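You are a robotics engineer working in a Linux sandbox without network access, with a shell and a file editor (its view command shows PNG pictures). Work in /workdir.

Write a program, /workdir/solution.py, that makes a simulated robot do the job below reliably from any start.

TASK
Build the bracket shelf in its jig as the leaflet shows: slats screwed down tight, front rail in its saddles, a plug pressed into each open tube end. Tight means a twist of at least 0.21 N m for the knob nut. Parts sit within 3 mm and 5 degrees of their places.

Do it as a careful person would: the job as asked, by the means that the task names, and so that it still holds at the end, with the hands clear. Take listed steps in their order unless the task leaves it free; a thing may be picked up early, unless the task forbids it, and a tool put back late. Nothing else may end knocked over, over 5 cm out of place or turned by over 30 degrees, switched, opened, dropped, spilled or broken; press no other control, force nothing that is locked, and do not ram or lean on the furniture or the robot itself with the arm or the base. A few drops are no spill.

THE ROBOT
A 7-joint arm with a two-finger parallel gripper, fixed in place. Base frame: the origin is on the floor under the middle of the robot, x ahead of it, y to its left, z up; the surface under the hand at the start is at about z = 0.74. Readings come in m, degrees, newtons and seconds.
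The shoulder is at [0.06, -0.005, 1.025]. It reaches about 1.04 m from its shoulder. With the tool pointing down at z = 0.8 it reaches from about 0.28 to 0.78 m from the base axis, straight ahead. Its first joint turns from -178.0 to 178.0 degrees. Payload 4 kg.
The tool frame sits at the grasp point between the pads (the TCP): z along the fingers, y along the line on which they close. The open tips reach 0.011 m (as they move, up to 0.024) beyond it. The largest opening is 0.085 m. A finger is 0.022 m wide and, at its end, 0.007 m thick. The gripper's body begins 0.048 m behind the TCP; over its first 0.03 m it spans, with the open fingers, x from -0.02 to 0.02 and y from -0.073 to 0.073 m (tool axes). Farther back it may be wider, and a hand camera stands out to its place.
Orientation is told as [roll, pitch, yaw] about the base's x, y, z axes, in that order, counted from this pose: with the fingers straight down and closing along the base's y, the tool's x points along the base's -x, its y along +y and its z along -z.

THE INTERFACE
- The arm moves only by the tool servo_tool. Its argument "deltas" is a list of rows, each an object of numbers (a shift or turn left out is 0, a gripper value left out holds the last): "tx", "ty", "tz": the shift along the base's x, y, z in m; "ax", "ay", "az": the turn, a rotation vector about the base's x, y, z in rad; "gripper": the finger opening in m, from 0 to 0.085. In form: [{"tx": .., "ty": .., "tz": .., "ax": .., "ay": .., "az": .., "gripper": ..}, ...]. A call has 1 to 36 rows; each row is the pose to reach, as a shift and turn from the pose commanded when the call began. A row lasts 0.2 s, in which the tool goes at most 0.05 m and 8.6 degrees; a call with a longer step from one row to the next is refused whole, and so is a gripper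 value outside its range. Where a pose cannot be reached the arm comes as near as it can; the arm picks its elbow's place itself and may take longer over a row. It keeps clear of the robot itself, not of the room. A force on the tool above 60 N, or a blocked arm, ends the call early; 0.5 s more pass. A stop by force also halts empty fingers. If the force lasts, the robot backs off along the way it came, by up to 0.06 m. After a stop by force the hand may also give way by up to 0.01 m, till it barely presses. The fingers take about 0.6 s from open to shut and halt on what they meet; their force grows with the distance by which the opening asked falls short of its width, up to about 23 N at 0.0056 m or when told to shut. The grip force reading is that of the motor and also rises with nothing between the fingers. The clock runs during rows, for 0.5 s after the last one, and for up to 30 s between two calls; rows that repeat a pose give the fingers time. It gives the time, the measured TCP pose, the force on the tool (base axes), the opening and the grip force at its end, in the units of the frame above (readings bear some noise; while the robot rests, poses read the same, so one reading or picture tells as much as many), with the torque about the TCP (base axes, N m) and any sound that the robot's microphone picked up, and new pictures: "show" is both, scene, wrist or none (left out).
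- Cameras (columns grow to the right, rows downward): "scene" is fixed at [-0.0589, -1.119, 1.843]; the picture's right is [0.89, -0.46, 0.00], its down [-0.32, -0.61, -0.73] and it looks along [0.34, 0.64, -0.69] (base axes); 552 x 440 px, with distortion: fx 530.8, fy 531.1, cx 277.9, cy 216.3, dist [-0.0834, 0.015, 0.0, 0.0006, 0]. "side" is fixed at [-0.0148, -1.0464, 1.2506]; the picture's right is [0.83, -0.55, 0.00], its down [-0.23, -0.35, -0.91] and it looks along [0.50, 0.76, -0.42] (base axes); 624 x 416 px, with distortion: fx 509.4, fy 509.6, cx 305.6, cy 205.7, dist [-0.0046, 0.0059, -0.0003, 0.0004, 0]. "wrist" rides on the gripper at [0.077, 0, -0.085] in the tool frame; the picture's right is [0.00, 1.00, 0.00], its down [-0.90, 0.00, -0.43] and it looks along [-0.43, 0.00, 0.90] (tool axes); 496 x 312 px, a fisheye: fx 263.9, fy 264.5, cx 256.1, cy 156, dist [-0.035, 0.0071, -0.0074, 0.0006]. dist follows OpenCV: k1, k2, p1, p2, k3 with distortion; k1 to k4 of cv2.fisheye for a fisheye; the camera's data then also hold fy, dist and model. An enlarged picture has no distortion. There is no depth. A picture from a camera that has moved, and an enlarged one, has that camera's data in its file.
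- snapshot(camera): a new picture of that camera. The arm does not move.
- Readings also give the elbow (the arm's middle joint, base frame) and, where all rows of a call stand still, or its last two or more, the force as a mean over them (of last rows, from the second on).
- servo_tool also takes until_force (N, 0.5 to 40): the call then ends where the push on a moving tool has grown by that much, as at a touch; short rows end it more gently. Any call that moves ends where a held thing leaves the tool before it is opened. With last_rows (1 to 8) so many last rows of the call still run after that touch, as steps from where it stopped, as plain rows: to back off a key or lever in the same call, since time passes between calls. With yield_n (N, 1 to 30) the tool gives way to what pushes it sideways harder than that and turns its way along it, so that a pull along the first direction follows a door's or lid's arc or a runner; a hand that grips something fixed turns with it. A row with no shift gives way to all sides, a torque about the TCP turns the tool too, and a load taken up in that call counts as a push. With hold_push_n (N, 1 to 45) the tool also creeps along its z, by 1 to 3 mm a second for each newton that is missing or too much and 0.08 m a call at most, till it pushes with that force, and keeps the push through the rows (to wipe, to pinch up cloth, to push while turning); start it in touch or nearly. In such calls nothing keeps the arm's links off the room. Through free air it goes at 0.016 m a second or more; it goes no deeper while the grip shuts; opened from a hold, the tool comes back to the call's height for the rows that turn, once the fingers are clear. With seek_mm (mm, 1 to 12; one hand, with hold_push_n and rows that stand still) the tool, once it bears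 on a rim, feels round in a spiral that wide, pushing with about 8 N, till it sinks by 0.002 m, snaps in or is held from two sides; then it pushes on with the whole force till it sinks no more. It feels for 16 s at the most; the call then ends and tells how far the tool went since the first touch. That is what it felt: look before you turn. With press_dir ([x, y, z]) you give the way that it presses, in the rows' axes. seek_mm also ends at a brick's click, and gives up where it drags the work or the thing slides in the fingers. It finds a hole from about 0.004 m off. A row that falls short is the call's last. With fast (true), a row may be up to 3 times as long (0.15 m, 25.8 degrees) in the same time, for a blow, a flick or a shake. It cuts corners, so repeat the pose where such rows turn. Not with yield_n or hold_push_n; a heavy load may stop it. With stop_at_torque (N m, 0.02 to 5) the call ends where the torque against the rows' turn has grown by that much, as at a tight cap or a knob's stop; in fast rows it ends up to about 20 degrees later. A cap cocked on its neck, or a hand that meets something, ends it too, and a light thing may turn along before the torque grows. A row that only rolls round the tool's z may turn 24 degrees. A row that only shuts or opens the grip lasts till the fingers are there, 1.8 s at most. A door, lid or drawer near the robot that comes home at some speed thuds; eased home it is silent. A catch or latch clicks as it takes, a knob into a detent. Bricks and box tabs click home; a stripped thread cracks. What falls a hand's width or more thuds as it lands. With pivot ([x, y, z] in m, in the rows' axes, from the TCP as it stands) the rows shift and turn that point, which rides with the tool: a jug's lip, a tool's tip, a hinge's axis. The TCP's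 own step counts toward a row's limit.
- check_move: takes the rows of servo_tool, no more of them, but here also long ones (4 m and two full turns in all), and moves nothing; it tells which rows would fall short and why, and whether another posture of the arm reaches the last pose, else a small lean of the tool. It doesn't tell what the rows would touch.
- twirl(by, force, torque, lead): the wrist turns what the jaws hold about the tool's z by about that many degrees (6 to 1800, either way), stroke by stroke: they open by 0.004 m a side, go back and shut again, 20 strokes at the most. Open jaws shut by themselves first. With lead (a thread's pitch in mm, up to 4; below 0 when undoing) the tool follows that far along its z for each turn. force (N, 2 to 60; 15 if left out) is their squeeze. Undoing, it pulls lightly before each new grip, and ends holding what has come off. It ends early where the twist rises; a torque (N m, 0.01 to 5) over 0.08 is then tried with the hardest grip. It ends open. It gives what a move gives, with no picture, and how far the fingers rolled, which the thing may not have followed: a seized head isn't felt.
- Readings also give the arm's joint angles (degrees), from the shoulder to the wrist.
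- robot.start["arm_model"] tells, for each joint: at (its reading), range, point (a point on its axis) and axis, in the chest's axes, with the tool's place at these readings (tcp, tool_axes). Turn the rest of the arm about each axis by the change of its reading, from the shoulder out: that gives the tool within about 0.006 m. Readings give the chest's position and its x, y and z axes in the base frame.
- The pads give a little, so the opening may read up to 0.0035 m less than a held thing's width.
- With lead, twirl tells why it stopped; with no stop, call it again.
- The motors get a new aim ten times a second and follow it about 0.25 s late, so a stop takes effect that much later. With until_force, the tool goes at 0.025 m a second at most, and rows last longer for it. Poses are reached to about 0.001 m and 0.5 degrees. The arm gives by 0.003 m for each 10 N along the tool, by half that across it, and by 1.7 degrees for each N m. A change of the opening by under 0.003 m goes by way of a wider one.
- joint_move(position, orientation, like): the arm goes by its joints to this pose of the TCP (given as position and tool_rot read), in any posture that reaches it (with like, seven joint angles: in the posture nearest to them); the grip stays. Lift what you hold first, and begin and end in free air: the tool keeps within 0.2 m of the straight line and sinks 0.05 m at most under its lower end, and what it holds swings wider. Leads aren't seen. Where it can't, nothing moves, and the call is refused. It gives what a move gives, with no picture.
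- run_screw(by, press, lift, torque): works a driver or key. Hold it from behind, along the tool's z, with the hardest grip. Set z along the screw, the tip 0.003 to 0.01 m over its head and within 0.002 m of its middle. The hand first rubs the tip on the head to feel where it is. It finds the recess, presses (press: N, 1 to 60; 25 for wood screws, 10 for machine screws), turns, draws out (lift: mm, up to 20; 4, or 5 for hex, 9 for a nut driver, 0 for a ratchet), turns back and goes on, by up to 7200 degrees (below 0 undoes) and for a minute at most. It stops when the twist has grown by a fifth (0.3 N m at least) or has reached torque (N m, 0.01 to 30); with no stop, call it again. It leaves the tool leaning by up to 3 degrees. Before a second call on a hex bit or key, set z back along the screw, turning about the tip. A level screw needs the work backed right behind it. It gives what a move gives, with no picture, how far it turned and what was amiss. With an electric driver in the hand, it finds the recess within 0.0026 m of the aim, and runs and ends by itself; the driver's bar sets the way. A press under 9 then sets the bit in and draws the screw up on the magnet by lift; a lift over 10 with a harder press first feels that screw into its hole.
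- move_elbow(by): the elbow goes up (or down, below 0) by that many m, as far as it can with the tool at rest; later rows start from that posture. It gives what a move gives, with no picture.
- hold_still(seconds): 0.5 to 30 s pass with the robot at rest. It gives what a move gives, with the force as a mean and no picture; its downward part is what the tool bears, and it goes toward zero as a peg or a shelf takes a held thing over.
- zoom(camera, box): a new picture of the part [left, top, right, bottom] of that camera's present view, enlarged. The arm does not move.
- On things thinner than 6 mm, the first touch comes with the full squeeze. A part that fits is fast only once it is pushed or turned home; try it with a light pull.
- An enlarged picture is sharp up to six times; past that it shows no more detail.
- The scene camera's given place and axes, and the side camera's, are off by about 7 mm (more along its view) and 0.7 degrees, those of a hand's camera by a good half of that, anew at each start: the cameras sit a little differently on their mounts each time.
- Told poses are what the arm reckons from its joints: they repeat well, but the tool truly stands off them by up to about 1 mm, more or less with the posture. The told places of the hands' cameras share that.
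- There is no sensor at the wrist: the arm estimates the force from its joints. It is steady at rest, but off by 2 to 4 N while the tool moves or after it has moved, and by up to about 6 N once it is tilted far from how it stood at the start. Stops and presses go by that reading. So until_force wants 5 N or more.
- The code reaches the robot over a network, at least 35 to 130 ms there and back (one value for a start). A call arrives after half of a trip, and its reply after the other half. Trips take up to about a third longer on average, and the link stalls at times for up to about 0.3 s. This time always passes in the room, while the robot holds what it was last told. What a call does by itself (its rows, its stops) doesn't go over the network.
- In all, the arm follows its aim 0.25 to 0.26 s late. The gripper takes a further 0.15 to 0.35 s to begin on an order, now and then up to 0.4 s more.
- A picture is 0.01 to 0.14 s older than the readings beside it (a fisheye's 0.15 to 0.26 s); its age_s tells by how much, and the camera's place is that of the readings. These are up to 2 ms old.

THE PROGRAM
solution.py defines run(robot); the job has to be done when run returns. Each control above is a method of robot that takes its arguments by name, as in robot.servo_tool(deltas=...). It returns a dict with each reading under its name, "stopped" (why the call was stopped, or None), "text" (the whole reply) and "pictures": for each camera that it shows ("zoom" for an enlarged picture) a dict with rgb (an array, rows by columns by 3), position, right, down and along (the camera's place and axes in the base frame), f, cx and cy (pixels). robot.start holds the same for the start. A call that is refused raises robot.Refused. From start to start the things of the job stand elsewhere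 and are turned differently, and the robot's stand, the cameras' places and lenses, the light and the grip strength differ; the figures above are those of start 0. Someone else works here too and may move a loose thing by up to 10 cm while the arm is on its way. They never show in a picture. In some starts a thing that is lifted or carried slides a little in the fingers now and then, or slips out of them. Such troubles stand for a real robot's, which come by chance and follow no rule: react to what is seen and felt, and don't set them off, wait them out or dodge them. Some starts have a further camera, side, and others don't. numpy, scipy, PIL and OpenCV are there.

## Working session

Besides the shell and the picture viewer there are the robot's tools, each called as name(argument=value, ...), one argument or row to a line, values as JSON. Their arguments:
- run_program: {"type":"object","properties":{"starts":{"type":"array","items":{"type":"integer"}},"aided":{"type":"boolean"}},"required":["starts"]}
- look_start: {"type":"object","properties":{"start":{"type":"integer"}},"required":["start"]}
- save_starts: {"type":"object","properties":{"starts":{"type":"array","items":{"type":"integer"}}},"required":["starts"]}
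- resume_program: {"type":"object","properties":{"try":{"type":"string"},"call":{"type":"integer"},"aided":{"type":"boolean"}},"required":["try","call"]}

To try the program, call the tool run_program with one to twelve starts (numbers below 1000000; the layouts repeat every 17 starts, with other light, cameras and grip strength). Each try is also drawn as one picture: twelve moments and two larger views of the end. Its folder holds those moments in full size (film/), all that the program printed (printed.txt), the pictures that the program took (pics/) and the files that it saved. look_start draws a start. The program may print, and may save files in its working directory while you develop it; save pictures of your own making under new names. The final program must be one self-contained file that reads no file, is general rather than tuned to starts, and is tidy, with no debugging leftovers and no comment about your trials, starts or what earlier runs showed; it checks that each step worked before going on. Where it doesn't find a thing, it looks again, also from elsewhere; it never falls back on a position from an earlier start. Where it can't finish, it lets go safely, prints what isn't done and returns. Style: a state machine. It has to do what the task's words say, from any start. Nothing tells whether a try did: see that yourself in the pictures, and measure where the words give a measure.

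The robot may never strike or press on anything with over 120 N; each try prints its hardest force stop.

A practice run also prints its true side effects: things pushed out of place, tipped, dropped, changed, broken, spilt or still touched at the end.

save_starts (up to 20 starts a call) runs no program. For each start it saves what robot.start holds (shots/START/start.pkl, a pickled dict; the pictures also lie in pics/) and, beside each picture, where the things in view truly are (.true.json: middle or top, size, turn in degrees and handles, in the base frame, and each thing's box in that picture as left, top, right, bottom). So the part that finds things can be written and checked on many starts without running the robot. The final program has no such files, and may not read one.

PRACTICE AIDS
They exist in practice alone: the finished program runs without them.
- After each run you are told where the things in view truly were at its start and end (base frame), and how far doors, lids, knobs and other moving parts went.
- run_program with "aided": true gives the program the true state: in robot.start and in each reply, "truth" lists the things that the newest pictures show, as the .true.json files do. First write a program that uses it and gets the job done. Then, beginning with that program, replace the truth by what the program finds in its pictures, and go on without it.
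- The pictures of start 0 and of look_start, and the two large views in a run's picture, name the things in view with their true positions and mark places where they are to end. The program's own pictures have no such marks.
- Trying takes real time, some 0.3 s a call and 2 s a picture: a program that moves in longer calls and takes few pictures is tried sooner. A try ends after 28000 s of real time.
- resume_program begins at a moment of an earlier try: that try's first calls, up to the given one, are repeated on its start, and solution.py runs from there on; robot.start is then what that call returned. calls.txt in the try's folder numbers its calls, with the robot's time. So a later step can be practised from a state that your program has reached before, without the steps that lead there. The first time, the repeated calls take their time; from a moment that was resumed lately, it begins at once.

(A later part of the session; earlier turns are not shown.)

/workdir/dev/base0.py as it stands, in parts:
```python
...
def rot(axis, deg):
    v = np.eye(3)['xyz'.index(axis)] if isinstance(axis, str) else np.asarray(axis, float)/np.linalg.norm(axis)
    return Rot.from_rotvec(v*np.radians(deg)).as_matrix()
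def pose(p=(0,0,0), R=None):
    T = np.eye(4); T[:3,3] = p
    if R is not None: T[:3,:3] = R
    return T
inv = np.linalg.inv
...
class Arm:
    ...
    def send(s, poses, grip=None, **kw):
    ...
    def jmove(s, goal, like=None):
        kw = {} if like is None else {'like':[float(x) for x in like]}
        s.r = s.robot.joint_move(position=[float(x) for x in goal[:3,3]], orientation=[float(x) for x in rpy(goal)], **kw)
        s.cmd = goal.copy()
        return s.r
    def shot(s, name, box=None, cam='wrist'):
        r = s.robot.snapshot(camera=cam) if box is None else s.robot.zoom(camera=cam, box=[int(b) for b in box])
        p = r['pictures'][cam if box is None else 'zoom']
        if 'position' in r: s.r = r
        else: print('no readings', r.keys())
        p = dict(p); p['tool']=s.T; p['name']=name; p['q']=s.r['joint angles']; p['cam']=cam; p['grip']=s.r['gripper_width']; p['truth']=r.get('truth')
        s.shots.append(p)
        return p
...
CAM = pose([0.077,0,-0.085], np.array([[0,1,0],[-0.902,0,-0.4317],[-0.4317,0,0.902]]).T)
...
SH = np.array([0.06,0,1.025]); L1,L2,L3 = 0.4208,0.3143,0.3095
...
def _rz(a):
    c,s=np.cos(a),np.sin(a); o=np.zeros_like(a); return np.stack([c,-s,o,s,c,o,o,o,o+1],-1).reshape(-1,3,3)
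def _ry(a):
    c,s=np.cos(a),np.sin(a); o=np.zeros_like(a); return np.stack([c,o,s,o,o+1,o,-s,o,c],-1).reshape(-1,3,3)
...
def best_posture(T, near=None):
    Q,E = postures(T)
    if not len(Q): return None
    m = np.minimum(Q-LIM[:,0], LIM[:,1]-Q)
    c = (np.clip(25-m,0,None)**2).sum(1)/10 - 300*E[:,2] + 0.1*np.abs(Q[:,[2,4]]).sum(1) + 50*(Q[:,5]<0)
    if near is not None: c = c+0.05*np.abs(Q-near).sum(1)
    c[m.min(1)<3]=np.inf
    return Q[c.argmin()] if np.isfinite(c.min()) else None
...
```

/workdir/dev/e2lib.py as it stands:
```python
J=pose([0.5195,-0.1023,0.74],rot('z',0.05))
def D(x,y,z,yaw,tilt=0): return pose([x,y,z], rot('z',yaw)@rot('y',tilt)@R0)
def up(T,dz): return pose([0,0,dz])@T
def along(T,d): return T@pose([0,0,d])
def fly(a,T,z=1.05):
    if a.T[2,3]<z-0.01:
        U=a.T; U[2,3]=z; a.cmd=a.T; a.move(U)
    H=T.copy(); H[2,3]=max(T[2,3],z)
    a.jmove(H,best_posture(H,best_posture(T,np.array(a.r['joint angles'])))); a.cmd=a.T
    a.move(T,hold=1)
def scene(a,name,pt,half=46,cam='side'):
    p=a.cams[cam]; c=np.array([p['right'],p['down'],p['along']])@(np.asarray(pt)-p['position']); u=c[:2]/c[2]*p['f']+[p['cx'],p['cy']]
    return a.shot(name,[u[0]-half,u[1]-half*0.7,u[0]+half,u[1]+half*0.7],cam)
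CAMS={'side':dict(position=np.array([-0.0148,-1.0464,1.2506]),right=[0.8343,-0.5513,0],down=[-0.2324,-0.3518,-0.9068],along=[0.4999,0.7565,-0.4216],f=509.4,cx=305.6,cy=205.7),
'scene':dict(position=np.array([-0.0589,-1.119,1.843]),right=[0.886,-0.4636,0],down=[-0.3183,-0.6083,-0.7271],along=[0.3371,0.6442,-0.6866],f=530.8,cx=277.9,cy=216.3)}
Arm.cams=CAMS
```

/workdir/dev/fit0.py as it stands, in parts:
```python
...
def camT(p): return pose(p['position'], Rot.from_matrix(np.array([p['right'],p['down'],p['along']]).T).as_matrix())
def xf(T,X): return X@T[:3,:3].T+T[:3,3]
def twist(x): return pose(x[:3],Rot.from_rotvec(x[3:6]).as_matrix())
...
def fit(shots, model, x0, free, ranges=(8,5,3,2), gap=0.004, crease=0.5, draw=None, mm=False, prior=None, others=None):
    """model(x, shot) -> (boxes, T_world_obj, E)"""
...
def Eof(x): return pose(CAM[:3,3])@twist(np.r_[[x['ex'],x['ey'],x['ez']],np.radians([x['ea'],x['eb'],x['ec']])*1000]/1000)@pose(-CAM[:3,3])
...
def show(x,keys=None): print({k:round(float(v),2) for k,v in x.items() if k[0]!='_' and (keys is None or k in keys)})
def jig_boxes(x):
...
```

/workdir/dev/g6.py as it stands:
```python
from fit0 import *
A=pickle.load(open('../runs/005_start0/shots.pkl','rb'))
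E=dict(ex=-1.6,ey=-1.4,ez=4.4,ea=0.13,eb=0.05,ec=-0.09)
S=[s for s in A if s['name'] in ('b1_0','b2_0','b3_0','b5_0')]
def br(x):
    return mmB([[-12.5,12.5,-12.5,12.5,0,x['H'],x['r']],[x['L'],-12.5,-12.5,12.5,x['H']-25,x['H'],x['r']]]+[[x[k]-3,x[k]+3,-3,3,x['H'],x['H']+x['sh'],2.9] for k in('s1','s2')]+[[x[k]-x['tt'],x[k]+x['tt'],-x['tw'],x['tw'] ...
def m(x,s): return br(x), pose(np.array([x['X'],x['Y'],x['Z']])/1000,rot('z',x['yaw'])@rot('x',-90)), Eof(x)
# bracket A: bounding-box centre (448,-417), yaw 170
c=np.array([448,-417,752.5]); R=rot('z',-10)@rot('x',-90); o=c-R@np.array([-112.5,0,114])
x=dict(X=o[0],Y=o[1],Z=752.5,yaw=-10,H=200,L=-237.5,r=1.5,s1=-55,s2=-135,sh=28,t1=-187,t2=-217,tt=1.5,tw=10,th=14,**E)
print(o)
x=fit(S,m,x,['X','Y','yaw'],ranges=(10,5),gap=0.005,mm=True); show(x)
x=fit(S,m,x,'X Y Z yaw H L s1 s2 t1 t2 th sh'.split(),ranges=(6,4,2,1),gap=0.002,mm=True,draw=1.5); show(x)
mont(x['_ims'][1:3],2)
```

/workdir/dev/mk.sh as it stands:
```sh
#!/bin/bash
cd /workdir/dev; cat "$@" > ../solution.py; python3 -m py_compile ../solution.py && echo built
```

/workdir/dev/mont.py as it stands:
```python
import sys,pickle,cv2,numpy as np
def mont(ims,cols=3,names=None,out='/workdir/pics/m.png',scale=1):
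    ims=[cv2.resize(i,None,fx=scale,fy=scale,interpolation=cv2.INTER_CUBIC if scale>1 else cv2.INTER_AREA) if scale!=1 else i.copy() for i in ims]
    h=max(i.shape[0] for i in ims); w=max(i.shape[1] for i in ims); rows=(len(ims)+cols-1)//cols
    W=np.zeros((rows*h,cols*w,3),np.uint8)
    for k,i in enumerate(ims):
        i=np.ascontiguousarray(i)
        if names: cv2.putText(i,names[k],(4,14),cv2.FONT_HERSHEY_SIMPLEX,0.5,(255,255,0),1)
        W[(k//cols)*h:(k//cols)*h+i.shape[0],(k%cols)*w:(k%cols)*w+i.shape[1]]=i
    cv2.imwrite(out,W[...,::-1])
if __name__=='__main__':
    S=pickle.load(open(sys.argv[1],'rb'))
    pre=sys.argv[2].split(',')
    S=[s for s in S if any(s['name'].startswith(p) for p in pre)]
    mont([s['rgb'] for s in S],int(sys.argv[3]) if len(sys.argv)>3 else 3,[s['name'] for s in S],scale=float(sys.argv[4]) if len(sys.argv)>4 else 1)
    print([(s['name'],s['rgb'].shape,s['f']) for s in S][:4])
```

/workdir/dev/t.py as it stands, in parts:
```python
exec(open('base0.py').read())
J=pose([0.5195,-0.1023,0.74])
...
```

run_program(
  starts=[0],
)

```text
start 0: the program crashed; ended at 17 s after 11 calls; force stops 0; side effects: shelf bracket1 is still touched; picture: runs/006_start0/film.png
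truly, at the start (base frame, m): shelf bracket middle [0.448, -0.417, 0.752], turned 170.0 degrees; shelf bracket middle [0.38, -0.51, 0.752], turned 159.0 degrees; pine slat middle [0.396, 0.097, 0.747], turned -2.0 degrees; pine slat middle [0.446, 0.203, 0.747], turned -5.0 degrees; front rail middle [0.446, 0.283, 0.752], turned -1.0 degrees; knob nut middle [0.258, -0.121, 0.75], turned 43.0 degrees; knob nut middle [0.489, -0.468, 0.75], turned -84.0 degrees; knob nut middle [0.354, -0.455, 0.75], turned -56.0 degrees; knob nut middle [0.39, -0.541, 0.75], turned -108.0 degrees; tube plug middle [0.338, 0.426, 0.758], turned -90.0 degrees; tube plug middle [0.338, 0.37, 0.758], turned -90.0 degrees; tube plug middle [0.398, 0.426, 0.758], turned -90.0 degrees; tube plug middle [0.398, 0.37, 0.758], turned -90.0 degrees; tube plug middle [0.458, 0.426, 0.758], turned -90.0 degrees; tube plug middle [0.458, 0.37, 0.758], turned -90.0 degrees
truly, at the end (base frame, m): shelf bracket middle [0.448, -0.417, 0.752], turned 170.0 degrees; shelf bracket middle [0.38, -0.512, 1.071], turned 82.0 degrees; pine slat middle [0.396, 0.097, 0.747], turned -2.0 degrees; pine slat middle [0.446, 0.203, 0.747], turned -5.0 degrees; front rail middle [0.446, 0.283, 0.752], turned -1.0 degrees; knob nut middle [0.258, -0.121, 0.75], turned 43.0 degrees; knob nut middle [0.489, -0.468, 0.75], turned -84.0 degrees; knob nut middle [0.354, -0.455, 0.75], turned -56.0 degrees; knob nut middle [0.39, -0.541, 0.75], turned -108.0 degrees; tube plug middle [0.338, 0.426, 0.758], turned -90.0 degrees; tube plug middle [0.338, 0.37, 0.758], turned -90.0 degrees; tube plug middle [0.398, 0.426, 0.758], turned -90.0 degrees; tube plug middle [0.398, 0.37, 0.758], turned -90.0 degrees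; tube plug middle [0.458, 0.426, 0.758], turned -90.0 degrees
over t 7.3 p [0.3292, -0.5743, 0.8271] [0.0, -0.1, -14.7] err [ 0.1 -0.2  0.7] F [-0.3, 1.1, 0.0] M [-0.19, -0.14, 0.12] w 0.0451 0.1 q [-64.1, 55.3, 2.3, 58.5, -2.2, 66.1, -128.4]  
at t 9.0 p [0.3293, -0.574, 0.7672] [0.0, -0.1, -14.7] err [0.2 0.1 0.8] F [-1.3, 0.4, 0.9] M [-0.1, -0.33, 0.19] w 0.0451 0.1 q [-64.5, 59.7, 1.2, 61.0, -1.3, 59.3, -128.9]  
grip t 11.6 p [0.3292, -0.5742, 0.7673] [0.1, -0.1, -14.7] err [ 0.1 -0.1  0.9] F [-0.5, 0.4, 2.2] M [0.22, -0.23, 0.2] w 0.0248 23.2 q [-64.5, 59.7, 1.2, 60.8, -1.3, 59.4, -128.9]  
no readings dict_keys(['stopped', 'text', '1.22 times; it has an f, cx and cy of its own', 'pictures'])
lift t 13.8 p [0.3293, -0.5748, 0.8163] [-0.1, 0.2, -14.6] err [ 0.2 -0.7 -0.1] F [-0.3, -0.1, -4.7] M [-0.27, -0.19, -0.04] w 0.0248 22.9 q [-64.1, 56.2, 2.0, 58.7, -1.6, 65.1, -128.8]  
no readings dict_keys(['stopped', 'text', '1.22 times; it has an f, cx and cy of its own', 'pictures'])
Traceback (most recent call last):
  File "solution.py", line 148, in run
    a.jmove(Q,best_posture(Q,best_posture(S@G))); a.cmd=a.T; a.say('turned')
    ~~~~~~~^^^^^^^^^^^^^^^^^^^^^^^^^^^^^^^^^^^^^
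  File "solution.py", line 62, in jmove
    s.r = s.robot.joint_move(position=[float(x) for x in goal[:3,3]], orientation=[float(x) for x in rpy(goal)], **kw)
          ~~~~~~~~~~~~~~~~~~^^^^^^^^^^^^^^^^^^^^^^^^^^^^^^^^^^^^^^^^^^^^^^^^^^^^^^^^^^^^^^^^^^^^^^^^^^^^^^^^^^^^^^^^^^
Refused: it found no way there; nothing moved
```

```bash
cd /workdir/dev && python3 - <<'EOF'
s=open('base0.py').read()
s=s.replace("        else: print('no readings', r.keys())\n","")
s+='''
def fk(q):
    q=np.radians(np.atleast_2d(q)); A=_rz(q[:,0])@_ry(q[:,1]); E=SH+L1*A[:,:,2]; B=A@_rz(-q[:,2])@_ry(q[:,3]); W=E+L2*B[:,:,2]
    R=B@_rz(-q[:,4])@_ry(q[:,5])@_rz(-q[:,6])@np.diag([-1,-1,1.]); return W+L3*R[:,:,2],R,E,W
def swing_path(q0,T0,q1,T1):
    s=np.linspace(0,1,200)[:,None]; p,R,_,_=fk(q0+s*(np.array(q1)-q0))
    p=p+(1-s)*(T0[:3,3]-p[0])+s*(T1[:3,3]-p[-1]); p[:,2]=np.maximum(p[:,2],((1-s)*T0[2,3]+s*T1[2,3])[:,0])
    w=(1-s)*Rot.from_matrix(T0[:3,:3]@R[0].T).as_rotvec()+s*Rot.from_matrix(T1[:3,:3]@R[-1].T).as_rotvec()
    r=Rot.from_rotvec(w)*Rot.from_matrix(R)
    c=np.r_[0,np.cumsum(np.maximum(np.linalg.norm(np.diff(p,axis=0),axis=1)/0.04,np.degrees((r[1:]*r[:-1].inv()).magnitude())/7))]
    n=int(np.ceil(c[-1]))+1; k=np.searchsorted(c,np.linspace(0,c[-1],n+1)[1:]-1e-9)
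    return [pose(p[i],r[i].as_matrix()) for i in k]
def swing(a,T,q):
    a.cmd=a.T; a.send(swing_path(np.array(a.r['joint angles']),a.T,q,T)); print('   swing: want',np.round(q),'got',a.r['joint angles'], 'short' in a.r['text']); a.cmd=a.T
'''
open('base0.py','w').write(s)
s=open('e2lib.py').read()
s=s.replace("a.jmove(H,best_posture(H,best_posture(T,np.array(a.r['joint angles'])))); a.cmd=a.T","swing(a,H,best_posture(H,best_posture(T,np.array(a.r['joint angles']))))")
open('e2lib.py','w').write(s)
s=open('e2.py').read()
s=s.replace("a.jmove(Q,best_posture(Q,best_posture(S@G))); a.cmd=a.T;","swing(a,Q,best_posture(Q,best_posture(S@G)));")
open('e2.py','w').write(s)
EOF
./mk.sh base0.py e2lib.py e2.py
```

```text
built
```

run_program(
  starts=[0],
)

```text
start 0: the program ran to its end; ended at 61 s after 48 calls; force stops 0; side effects: none; picture: runs/007_start0/film.png
truly, at the start (base frame, m): shelf bracket middle [0.448, -0.417, 0.752], turned 170.0 degrees; shelf bracket middle [0.38, -0.51, 0.752], turned 159.0 degrees; pine slat middle [0.396, 0.097, 0.747], turned -2.0 degrees; pine slat middle [0.446, 0.203, 0.747], turned -5.0 degrees; front rail middle [0.446, 0.283, 0.752], turned -1.0 degrees; knob nut middle [0.258, -0.121, 0.75], turned 43.0 degrees; knob nut middle [0.489, -0.468, 0.75], turned -84.0 degrees; knob nut middle [0.354, -0.455, 0.75], turned -56.0 degrees; knob nut middle [0.39, -0.541, 0.75], turned -108.0 degrees; tube plug middle [0.338, 0.426, 0.758], turned -90.0 degrees; tube plug middle [0.338, 0.37, 0.758], turned -90.0 degrees; tube plug middle [0.398, 0.426, 0.758], turned -90.0 degrees; tube plug middle [0.398, 0.37, 0.758], turned -90.0 degrees; tube plug middle [0.458, 0.426, 0.758], turned -90.0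 degrees; tube plug middle [0.458, 0.37, 0.758], turned -90.0 degrees
truly, at the end (base frame, m): shelf bracket middle [0.423, -0.192, 0.877], turned -38.0 degrees; shelf bracket middle [0.378, -0.436, 0.752], turned -38.0 degrees; pine slat middle [0.396, 0.097, 0.747], turned -2.0 degrees; pine slat middle [0.446, 0.203, 0.747], turned -5.0 degrees; front rail middle [0.446, 0.283, 0.752], turned -1.0 degrees; knob nut middle [0.258, -0.121, 0.75], turned 43.0 degrees; knob nut middle [0.488, -0.468, 0.75], turned -83.0 degrees; knob nut middle [0.354, -0.463, 0.753], turned -75.0 degrees; knob nut middle [0.516, -0.462, 0.753], turned 81.0 degrees; tube plug middle [0.338, 0.426, 0.758], turned -90.0 degrees; tube plug middle [0.338, 0.37, 0.758], turned -90.0 degrees; tube plug middle [0.398, 0.426, 0.758], turned -90.0 degrees; tube plug middle [0.398, 0.37, 0.758], turned -90.0 degrees; tube plug middle [0.458, 0.426, 0.758], turned -90.0 degrees; tube plug middle [0.458, 0.37, 0.758], turned -90.0 degrees
 49.] got [-67.0, 22.3, -26.9, 84.1, -2.5, 59.8, 38.4] False
over t 38.6 p [0.4621, -0.346, 0.8247] [0.1, 20.0, 174.3] err [-0.   0.  -0.4] F [-0.6, 0.4, 0.4] M [-0.18, -0.14, 0.22] w 0.0448 0.0 q [-63.3, 39.2, -22.0, 104.1, 1.4, 23.6, 40.8]  
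at t 40.1 p [0.483, -0.3484, 0.7681] [0.1, 20.0, 174.3] err [ 0.5 -0.4 -0.7] F [-0.8, -0.4, 1.7] M [0.04, -0.08, 0.21] w 0.0448 0.0 q [-59.4, 46.7, -19.3, 102.5, 2.5, 17.3, 39.8]  
grip t 43.0 p [0.4831, -0.348, 0.7693] [0.1, 20.1, 174.3] err [0.6 0.  0.5] F [0.3, 1.7, 3.1] M [0.17, -0.21, 0.11] w 0.0248 23.1 q [-59.5, 46.6, -19.4, 102.6, 2.4, 17.3, 39.8]  
lift t 45.2 p [0.4829, -0.3481, 0.8191] [-0.4, 20.0, 174.0] err [ 0.4 -0.1  0.3] F [-0.8, 0.9, -7.4] M [0.14, -0.22, -0.18] w 0.0248 23.2 q [-60.8, 41.2, -21.0, 101.0, 1.3, 24.5, 39.5]  
   swing: want [-87.  61. -47.  77. -37. 102.  29.] got [-81.8, 58.2, -35.4, 75.6, -42.6, 106.3, 34.7] False
turned t 51.3 p [0.4181, -0.2296, 1.0802] [-89.4, 0.3, 160.0] err [0. 0. 0.] F [-0.9, -3.8, -6.6] M [0.12, 0.11, 0.33] w 0.0248 22.6 q [-81.8, 58.2, -35.4, 75.6, -42.6, 106.3, 34.7]  
hover t 53.3 p [0.4189, -0.2286, 0.9742] [-90.3, -0.3, 159.9] err [ 0.3  0.  -0.3] F [-0.7, -3.1, -5.4] M [0.02, 0.24, 0.37] w 0.0248 22.8 q [-80.2, 68.5, -32.0, 76.1, -37.3, 101.8, 43.4]  
hover2 t 54.6 p [0.4341, -0.2284, 0.9738] [-90.3, -0.3, 159.9] err [ 0.8  0.2 -0.7] F [-0.7, -4.4, -5.1] M [-0.29, 0.29, 0.32] w 0.0248 23.5 q [-78.7, 69.1, -32.2, 74.3, -38.2, 101.5, 42.3]  
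down t 55.9 p [0.4341, -0.228, 0.9692] [-90.5, -0.1, 160.1] err [0. 0. 0.] F [-2.3, -3.3, -4.1] M [0.05, 0.14, 0.32] w 0.0248 23.1 q [-78.5, 69.7, -32.1, 74.1, -37.9, 101.5, 42.9] STOP stopped in row 4: the force on the tool changed by as much as was asked; the commanded pose now lies on the row's line, as far along as the tool got
[ 0.0002 -0.0297  0.0008] 1, -0.228, 0.9692]
tool_rot: [-90.5, -0.1, 160.1]
ft_force: [-2.3, -3.3, -4.1]
ft_torque: [0.05, 0.14, 0.32]
gripper_width: 0.0248
grip_force: 23.1
joint angles: [-78.5, 69.7, -32.1, 74.1, -37.9, 101.5, 42.9]
elbow: [0.132, -0.3871, 1.1739]
joints allow a turn about the tool's z of: [230.0, -210.0]

held t 57.0 p [0.434, -0.228, 0.9692] [-90.5, 0.0, 160.1] err [-0.1  0.   0. ] F [-2.3, -3.3, -4.1] M [0.05, 0.15, 0.3] w 0.0248 22.7 q [-78.5, 69.8, -32.1, 74.1, -37.9, 101.5, 42.9]  
open t 58.3 p [0.4337, -0.2279, 0.9695] [-90.5, 0.1, 160.1] err [-0.4  0.1  0.3] F [-1.6, -2.6, -0.1] M [0.12, -0.02, 0.52] w 0.0448 0.5 q [-78.5, 69.7, -32.2, 74.1, -37.9, 101.5, 43.0]
```

```bash
cd /workdir; head -n 32 runs/007_start0/printed.txt | cut -c1-260; python3 dev/mont.py runs/007_start0/shots.pkl g,l,h,i,o 4 0.7
```

```text
   swing: want [ -65.   51.   -0.   26.    0.  103. -130.] got [-57.5, 52.3, 36.0, 26.4, -29.1, 105.4, -121.2] False
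over t 6.7 p [0.3292, -0.5742, 0.8274] [-0.2, 0.1, -14.9] err [ 0.1 -0.1  1. ] F [-0.2, 0.5, -1.0] M [-0.03, -0.14, 0.09] w 0.0451 0.2 q [-50.7, 58.0, 34.3, 59.5, -30.3, 70.3, -113.1]  
at t 8.5 p [0.329, -0.5742, 0.767] [-0.2, 0.1, -14.9] err [-0.1 -0.1  0.6] F [-0.7, 2.4, 0.3] M [-0.3, -0.17, 0.12] w 0.0451 0.1 q [-51.0, 62.3, 32.9, 61.9, -32.2, 63.9, -111.8]  
grip t 11.5 p [0.329, -0.5739, 0.7673] [-0.2, 0.1, -14.8] err [-0.1  0.2  0.9] F [-1.0, 2.0, 1.1] M [-0.27, -0.18, 0.23] w 0.0248 22.1 q [-51.0, 62.3, 32.9, 61.9, -32.2, 64.0, -111.7]  
lift t 13.7 p [0.3288, -0.5748, 0.8172] [-0.6, 0.0, -14.9] err [-0.3 -0.7  0.8] F [-0.9, 0.5, -5.0] M [-0.38, -0.26, -0.06] w 0.0248 22.9 q [-50.6, 58.4, 34.2, 60.6, -30.7, 68.5, -112.8]  
   swing: want [-62.  49. -34.  98. -46.  97.  46.] got [-63.2, 56.6, 32.3, 6.1, -30.8, 117.8, -127.1] True
turned t 17.2 p [0.3306, -0.5736, 1.0898] [-0.1, -0.5, -13.8] err [0. 0. 0.] F [0.8, 1.1, -5.1] M [-0.4, 0.13, 0.03] w 0.0248 22.9 q [-63.2, 56.6, 32.3, 6.1, -30.8, 117.8, -127.1]  
hover t 19.2 p [0.3453, -0.4774, 1.0694] [-6.2, 18.0, -34.8] err [ -81.1 -471.1   94.9] F [-0.8, 1.7, -7.4] M [-0.7, -0.05, 0.13] w 0.0248 23.0 q [-48.7, 50.9, 19.4, 26.4, -1.2, 117.5, -151.3]  
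hover2 t 21.0 p [0.3523, -0.4765, 1.0704] [-6.5, 17.3, -34.9] err [ -88.8 -470.2   95.9] F [-1.3, 2.3, -6.3] M [-0.76, -0.13, 0.17] w 0.0248 22.7 q [-47.1, 51.2, 24.4, 26.0, -5.1, 117.4, -150.8]  
down t 23.2 p [0.3526, -0.4765, 1.0334] [-6.6, 17.2, -34.9] err [ -88.8 -470.2   96.9] F [-0.1, 1.5, -6.3] M [-0.52, 0.03, 0.19] w 0.0248 22.7 q [-45.2, 49.8, 24.6, 36.2, -4.8, 108.9, -151.3]  
[-0.0892 -0.0939 -0.4702] 526, -0.4765, 1.0334]
tool_rot: [-6.6, 17.2, -34.9]
ft_force: [-0.1, 1.5, -6.3]
ft_torque: [-0.52, 0.03, 0.19]
gripper_width: 0.0248
grip_force: 22.7
joint angles: [-45.2, 49.8, 24.6, 36.2, -4.8, 108.9, -151.3]
elbow: [0.283, -0.2331, 1.295]
joints allow a turn about the tool's z of: [30.0, -350.0]

held t 24.4 p [0.3523, -0.4766, 1.0328] [-6.5, 17.3, -34.9] err [ -89.1 -470.3   96.3] F [0.4, 1.8, -6.5] M [-0.61, 0.08, 0.22] w 0.0248 22.7 q [-45.2, 49.8, 24.6, 36.3, -4.8, 108.8, -151.3]  
open t 26.4 p [0.3528, -0.4764, 1.0323] [-6.5, 17.3, -34.9] err [ -88.6 -470.1   95.8] F [0.3, 0.8, 0.5] M [-0.39, 0.09, 0.23] w 0.0448 0.2 q [-45.2, 49.9, 24.6, 36.3, -4.8, 108.8, -151.3]  
   swing: want [-49.  20.  -0.  85. -15.  61.  49.] got [-67.0, 22.3, -26.9, 84.1, -2.5, 59.8, 38.4] False
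over t 38.6 p [0.4621, -0.346, 0.8247] [0.1, 20.0, 174.3] err [-0.   0.  -0.4] F [-0.6, 0.4, 0.4] M [-0.18, -0.14, 0.22] w 0.0448 0.0 q [-63.3, 39.2, -22.0, 104.1, 1.4, 23.6, 40.8]  
at t 40.1 p [0.483, -0.3484, 0.7681] [0.1, 20.0, 174.3] err [ 0.5 -0.4 -0.7] F [-0.8, -0.4, 1.7] M [0.04, -0.08, 0.21] w 0.0448 0.0 q [-59.4, 46.7, -19.3, 102.5, 2.5, 17.3, 39.8]  
grip t 43.0 p [0.4831, -0.348, 0.7693] [0.1, 20.1, 174.3] err [0.6 0.  0.5] F [0.3, 1.7, 3.1] M [0.17, -0.21, 0.11] w 0.0248 23.1 q [-59.5, 46.6, -19.4, 102.6, 2.4, 17.3, 39.8]  
lift t 45.2 p [0.4829, -0.3481, 0.8191] [-0.4, 20.0, 174.0] err [ 0.4 -0.1  0.3] F [-0.8, 0.9, -7.4] M [0.14, -0.22, -0.18] w 0.0248 23.2 q [-60.8, 41.2, -21.0, 101.0, 1.3, 24.5, 39.5]  
   swing: want [-87.  61. -47.  77. -37. 102.  29.] got [-81.8, 58.2, -35.4, 75.6, -42.6, 106.3, 34.7] False
turned t 51.3 p [0.4181, -0.2296, 1.0802] [-89.4, 0.3, 160.0] err [0. 0. 0.] F [-0.9, -3.8, -6.6] M [0.12, 0.11, 0.33] w 0.0248 22.6 q [-81.8, 58.2, -35.4, 75.6, -42.6, 106.3, 34.7]  
hover t 53.3 p [0.4189, -0.2286, 0.9742] [-90.3, -0.3, 159.9] err [ 0.3  0.  -0.3] F [-0.7, -3.1, -5.4] M [0.02, 0.24, 0.37] w 0.0248 22.8 q [-80.2, 68.5, -32.0, 76.1, -37.3, 101.8, 43.4]  
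hover2 t 54.6 p [0.4341, -0.2284, 0.9738] [-90.3, -0.3, 159.9] err [ 0.8  0.2 -0.7] F [-0.7, -4.4, -5.1] M [-0.29, 0.29, 0.32] w 0.0248 23.5 q [-78.7, 69.1, -32.2, 74.3, -38.2, 101.5, 42.3]  
down t 55.9 p [0.4341, -0.228, 0.9692] [-90.5, -0.1, 160.1] err [0. 0. 0.] F [-2.3, -3.3, -4.1] M [0.05, 0.14, 0.32] w 0.0248 23.1 q [-78.5, 69.7, -32.1, 74.1, -37.9, 101.5, 42.9] STOP stopped in row 4: the force on the tool changed by as much as was asked; th
[('g', (496, 496, 3), 322.5), ('l', (496, 496, 3), 322.5), ('h', (312, 496, 3), 263.9), ('h1', (496, 496, 3), 322.5)]
```

View /workdir/pics/m.png

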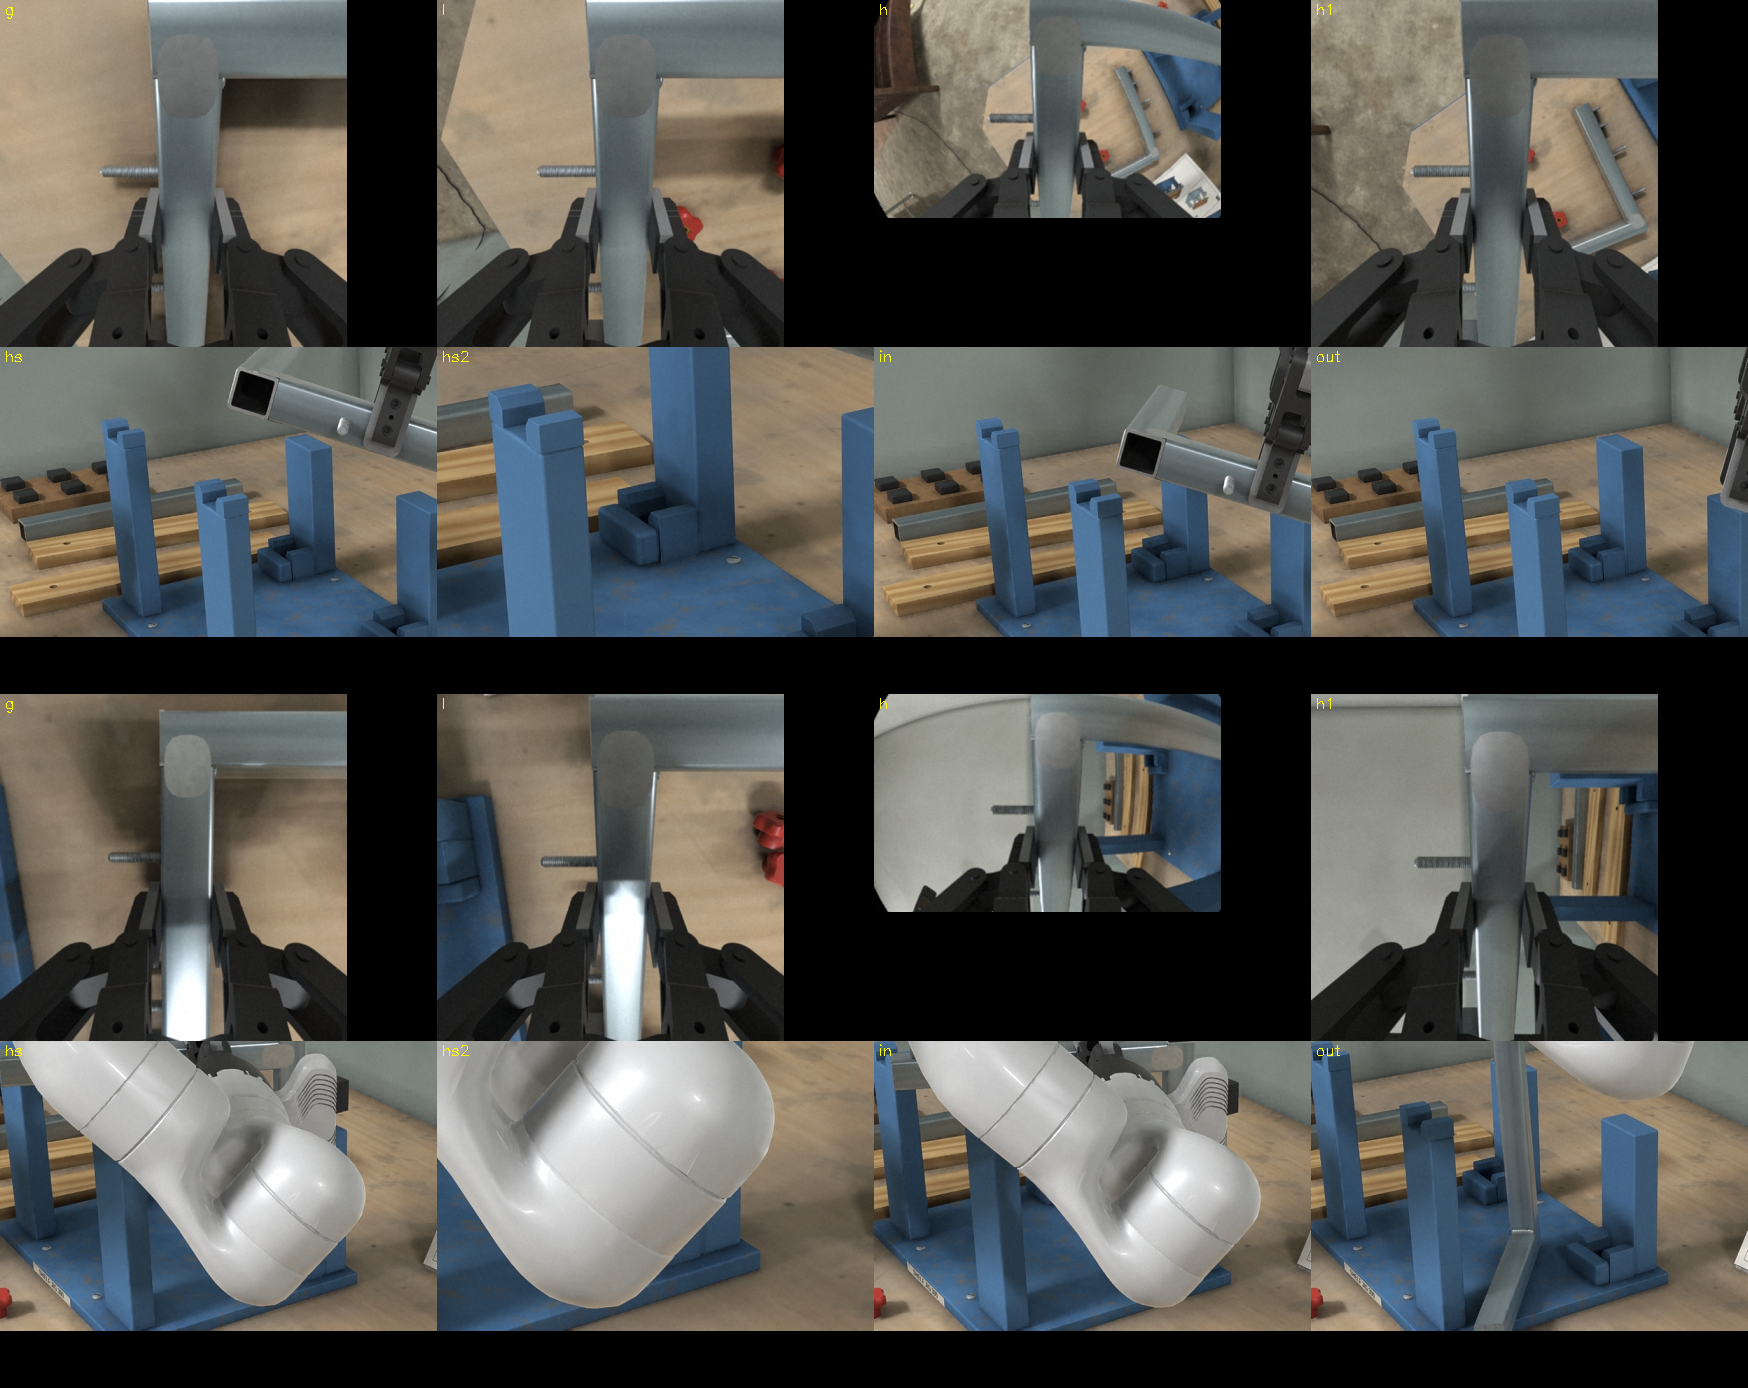

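```bash
cd /workdir/dev && cat > g8.py <<'EOF'
exec(open('g6.py').read().split('# bracket A')[0])
import io,contextlib
A=[s for s in pickle.load(open('../runs/007_start0/shots.pkl','rb')) if s['name'] in ('g','l','h1')]
ims=[]
for i,s in enumerate(A):
    tilt=0 if i<3 else 20; cam=1
    G=pose([-0.078,0.0125-0.003-0.011*np.sin(np.radians(tilt)),0.1875], rot('z',-tilt)@np.array([[cam,0,0],[0,0,-cam],[0,1,0]]).T)@pose([0,0,-0.0234])
    Tt=camT(s)@inv(CAM); c=pose([-0.078,0,0.1875])
    def m(x,s): return br(x), Tt@inv(G)@c@twist(np.r_[np.array([x['X'],x['Y'],x['Z']])/1000,np.radians([x['a'],x['b'],x['c']])])@inv(c), Eof(x)
    for c0 in ((0,) if i<4 else (0,-10,-20)):
        x=dict(X=0,Y=0,Z=0,a=0,b=0,c=c0,H=200,L=-237.5,r=1.5,s1=-55,s2=-135,sh=28,t1=-187,t2=-220,tt=2,tw=10,th=13,**E)
        f=io.StringIO()
        with contextlib.redirect_stdout(f): x=fit([s],m,x,list('XYZabc'),ranges=(14,10,6,3,2),gap=0.002,draw=1)
        print(s['name'],c0,f.getvalue().split('\n')[-2],end=' '); show(x,list('XYZabc'))
    ims+=x['_ims']
mont(ims,3)
EOF
python3 g8.py
```

```text
g 0 rng 2 n 123 med 0.289 {'X': 0.1, 'Y': -3.68, 'Z': -0.84, 'a': -1.38, 'b': -0.77, 'c': 5.94}
l 0 rng 2 n 130 med 0.126 {'X': 1.11, 'Y': 0.81, 'Z': 0.03, 'a': 1.46, 'b': -0.01, 'c': 1.35}
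h1 0 rng 2 n 118 med 0.244 {'X': 0.49, 'Y': 1.92, 'Z': -0.02, 'a': 3.85, 'b': 0.2, 'c': 3.58}
g 0 rng 2 n 203 med 0.206 {'X': 0.31, 'Y': 2.61, 'Z': 0.18, 'a': 0.14, 'b': -0.13, 'c': 0.85}
l 0 rng 2 n 190 med 0.466 {'X': -1.63, 'Y': 2.09, 'Z': 0.04, 'a': 1.5, 'b': -0.49, 'c': -14.36}
l -10 rng 2 n 166 med 0.588 {'X': -1.84, 'Y': 1.54, 'Z': -0.45, 'a': -0.65, 'b': -0.4, 'c': -14.33}
l -20 rng 2 n 137 med 0.461 {'X': -1.8, 'Y': 1.65, 'Z': -0.6, 'a': -1.33, 'b': -0.32, 'c': -14.33}
h1 0 rng 2 n 162 med 0.422 {'X': -3.94, 'Y': -2.76, 'Z': -0.84, 'a': -7.72, 'b': 2.16, 'c': -10.04}
h1 -10 rng 2 n 165 med 0.41 {'X': -3.91, 'Y': -2.76, 'Z': -0.83, 'a': -7.75, 'b': 2.19, 'c': -10.07}
h1 -20 rng 2 n 145 med 0.175 {'X': -1.83, 'Y': 3.48, 'Z': -0.39, 'a': -0.81, 'b': 0.27, 'c': -20.42}
```

View /workdir/pics/m.png

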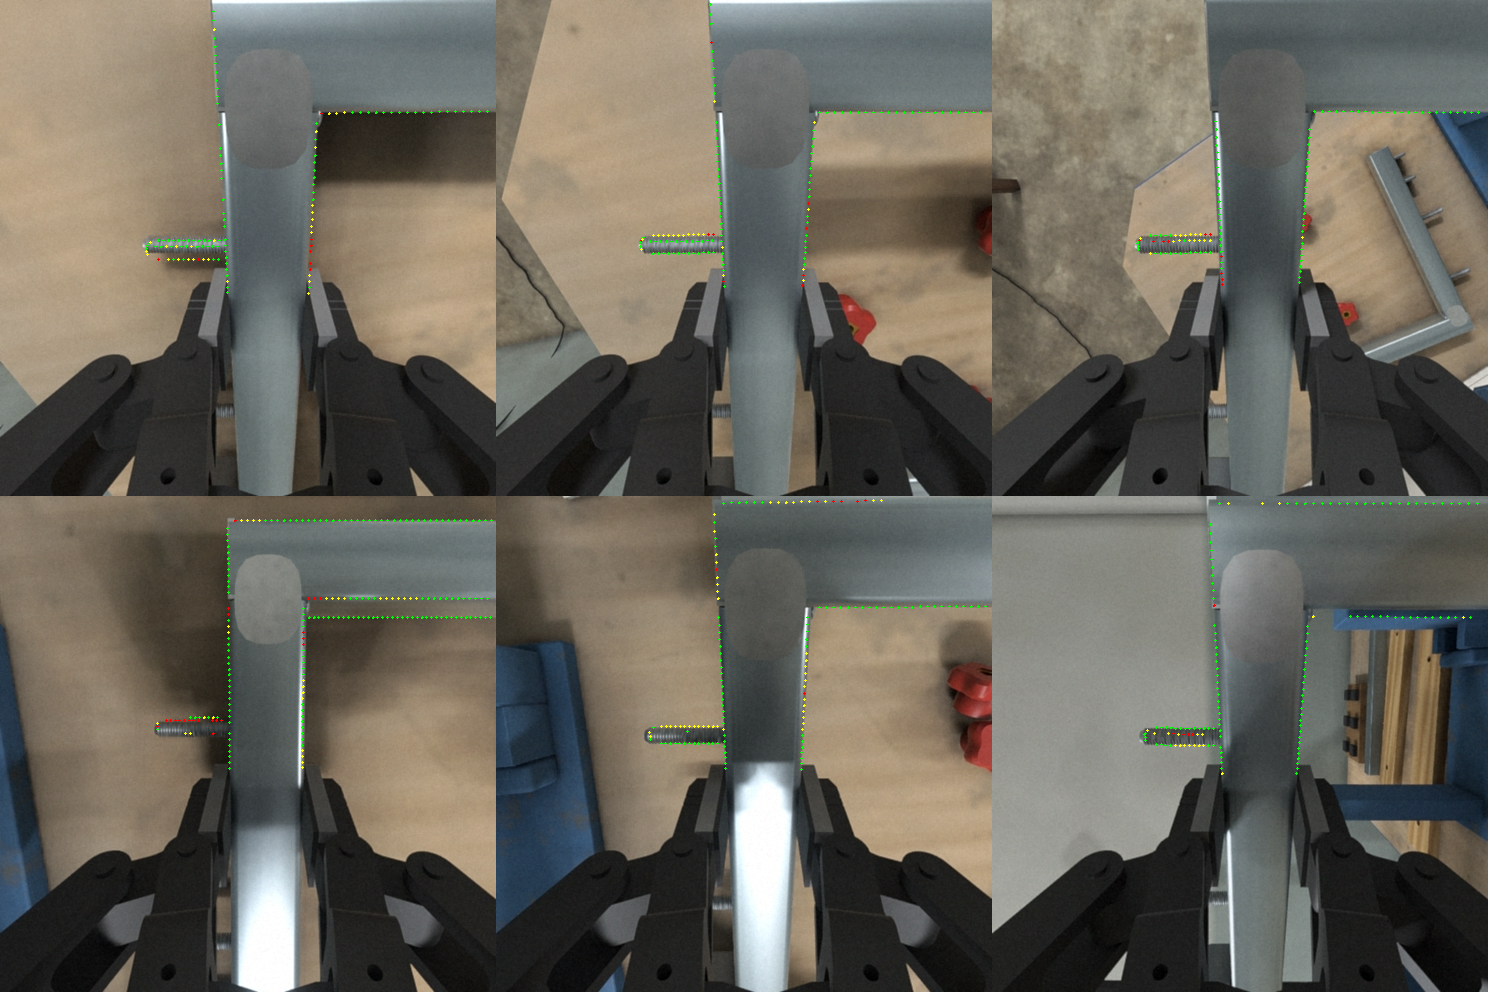

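```bash
cd /workdir/dev && cat > g9.py <<'EOF'
from fit0 import *
import json
JX=dict(px0=-200,px1=45,py=150,pz=12,r=1.5,r2=2,sy=110,w=28,fx0=-182,fx1=-160.5,fz=187,ez1=202,ei=13,bx0=13,bx1=39.5,bz=152,sx0=-28.3,sx1=-13.5,sz=34,si=13)
B=np.array(jig_boxes(JX))
def project(p,X):
    T=camT(p); c=(X-T[:3,3])@T[:3,:3]; a=c[...,:2]/np.maximum(c[...,2:],1e-6); r2=(a*a).sum(-1,keepdims=True); k=p['dist']
    if p['model']=='fisheye':
        r=np.sqrt(r2)+1e-9; t=np.arctan(r); a=a/r*t*(1+k[0]*t**2+k[1]*t**4+k[2]*t**6+k[3]*t**8)
    else: a=a*(1+k[0]*r2+k[1]*r2**2)
    return a*[p['f'],p['fy']]+[p['cx'],p['cy']]
from scipy.optimize import minimize
out={}
for i in range(17):
    s=pickle.load(open(f'../shots/{i}/start.pkl','rb'))
    t=[x for x in json.load(open(f'../shots/{i}/pics/000_scene.true.json'))['things'] if x['name']=='tube plug']
    yaw=t[0]['yaw']+90; pl=np.array(t[0]['centre'][:2]); R=rot('z',yaw)[:2,:2]; pb=R.T@pl
    ps=[s['pictures'][k] for k in('scene','side','wrist')]
    ms=[]
    for p in ps:
        im=p['rgb'].astype(float)+8; ms.append(np.log(im[...,2]/im[...,0])>0.4)
    def cost(v):
        T=pose([v[0]/1000,v[1]/1000,0.74],rot('z',v[2])); c=0
        for p,m in zip(ps[:2],ms):
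            sil=np.zeros(m.shape,np.uint8)
            for b in B:
                X=np.array([[x,y,z] for x in b[:2] for y in b[2:4] for z in b[4:6]])
                cv2.fillConvexPoly(sil,cv2.convexHull(np.round(project(p,xf(T,X))*8).astype(np.int32)),1,shift=3)
            c-=(sil*(2.0*m-1)).sum()
        return c
    g=R@(pb+[0.1815,-0.528])*1000; best=min(([g[0]+dx,g[1]+dy,yaw] for dx in range(-60,61,20) for dy in range(-60,61,20)),key=cost)
    r=minimize(cost,best,method='Nelder-Mead',options=dict(initial_simplex=np.array(best)+np.vstack([np.zeros(3),np.diag([10,10,4])]),xatol=0.3,fatol=3))
    v=r.x; jb=R.T@v[:2]/1000; out[i]=(v[0]/1000,v[1]/1000,v[2]); J=pose([v[0]/1000,v[1]/1000,0.74],rot('z',v[2]))
    res=[]
    for side in (1,-1):
        G=pose([-0.078,-0.014,0.1875], np.array([[-1,0,0],[0,0,1],[0,1,0]]).T)
        q=best_posture(J@pose([0,0.11*side,0.012])@G); q2=best_posture(J@pose([0,0.11*side,0.012])@G@pose(R=rot('z',180)))
        res.append((None if q is None else np.round(q).astype(int), q2 is not None))
    print(i,yaw,np.round(v,1),'bench',np.round(jb,3),'rel',np.round(jb-pb,3),res)
pickle.dump(out,open('jigs.pkl','wb'))
EOF
python3 g9.py
```

```text
0 0.0 [519.4 -97.2  -1.2] bench [ 0.519 -0.097] rel [ 0.181 -0.523] [(array([ -50,   62,  -17,   97,  -47,   94, -116]), True), (array([ -73,   82,  -50,   55,  -19,  114, -151]), True)]
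1 -45.0 [ 433.4 -438.8  -45.2] bench [ 0.617 -0.004] rel [ 0.178 -0.53 ] [(array([ -82,   67,  -16,   80,  -57,   95, -126]), True), (array([-102,   86,  -50,   39,  -26,  114, -157]), True)]
2 -45.0 [ 381.6 -438.5  -45.5] bench [ 0.58 -0.04] rel [ 0.192 -0.516] [(array([ -87,   66,  -16,   84,  -53,   97, -124]), True), (None, False)]
3 -45.0 [ 501.4 -359.7  -44.7] bench [0.609 0.1  ] rel [ 0.171 -0.526] [(array([ -66,   62,   -6,   91,  -71,   94, -117]), True), (array([ -98,   76,  -36,   65,  -37,   99, -142]), True)]
4 -45.0 [ 424.9 -434.1  -43.8] bench [ 0.607 -0.006] rel [ 0.169 -0.533] [(array([ -82,   67,  -16,   81,  -56,   96, -126]), True), (array([-105,   94,  -78,   37,   -2,  114, -169]), True)]
5 0.0 [525.9  63.1  -0.5] bench [0.526 0.063] rel [ 0.188 -0.513] [(array([ -21,   58,    0,  112,  -70,   94, -100]), True), (array([ -59,   67,  -27,   87,  -38,   96, -127]), True)]
6 0.0 [525.5 -41.9  -0.2] bench [ 0.526 -0.042] rel [ 0.188 -0.518] [(array([ -41,   60,  -11,  102,  -54,   93, -111]), True), (array([ -71,   78,  -46,   66,  -23,  106, -146]), True)]
7 -45.0 [ 414.5 -478.2  -44.8] bench [ 0.631 -0.045] rel [ 0.194 -0.521] [(array([ -88,   71,  -26,   72,  -49,   95, -135]), True), (None, False)]
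8 -45.0 [ 373.4 -445.   -45.7] bench [ 0.579 -0.051] rel [ 0.19  -0.527] [(array([ -91,   67,  -22,   83,  -50,   95, -127]), True), (None, False)]
9 -45.0 [ 432.3 -437.2  -43. ] bench [ 0.615 -0.003] rel [ 0.176 -0.53 ] [(array([ -84,   68,  -21,   79,  -53,   94, -129]), True), (None, False)]
10 -45.0 [ 416.9 -404.8  -45.9] bench [0.581 0.009] rel [ 0.193 -0.517] [(array([ -80,   63,  -11,   90,  -60,   95, -119]), True), (array([-107,   81,  -45,   54,  -27,  108, -150]), True)]
11 0.0 [536.8  51.8   0.9] bench [0.537 0.052] rel [ 0.199 -0.524] [(array([ -26,   59,   -6,  108,  -66,   91, -105]), True), (array([ -60,   70,  -32,   81,  -35,   98, -132]), True)]
12 -45.0 [ 362.7 -437.6  -45.1] bench [ 0.566 -0.053] rel [ 0.178 -0.529] [(array([ -92,   66,  -22,   85,  -48,   95, -126]), True), (None, False)]
13 -45.0 [ 464.1 -329.9  -44.6] bench [0.561 0.095] rel [ 0.173 -0.531] [(array([ -69,   60,   -6,  100,  -68,   93, -110]), True), (array([-101,   72,  -31,   74,  -38,   99, -136]), True)]
14 -45.0 [ 365.5 -437.5  -44.7] bench [ 0.568 -0.051] rel [ 0.18  -0.527] [(array([ -92,   66,  -22,   84,  -48,   95, -126]), True), (None, False)]
15 0.0 [566.7  45.7   1. ] bench [0.567 0.046] rel [ 0.179 -0.53 ] [(array([ -25,   60,   -6,  101,  -66,   93, -109]), True), (array([ -57,   72,  -31,   74,  -37,  100, -135]), True)]
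16 -45.0 [ 501.1 -461.7  -46. ] bench [0.681 0.028] rel [ 0.193 -0.498] [(array([ -75,   70,  -16,   70,  -63,   95, -133]), True), (array([ -93,   90,  -54,   27,  -25,  114, -163]), True)]
```

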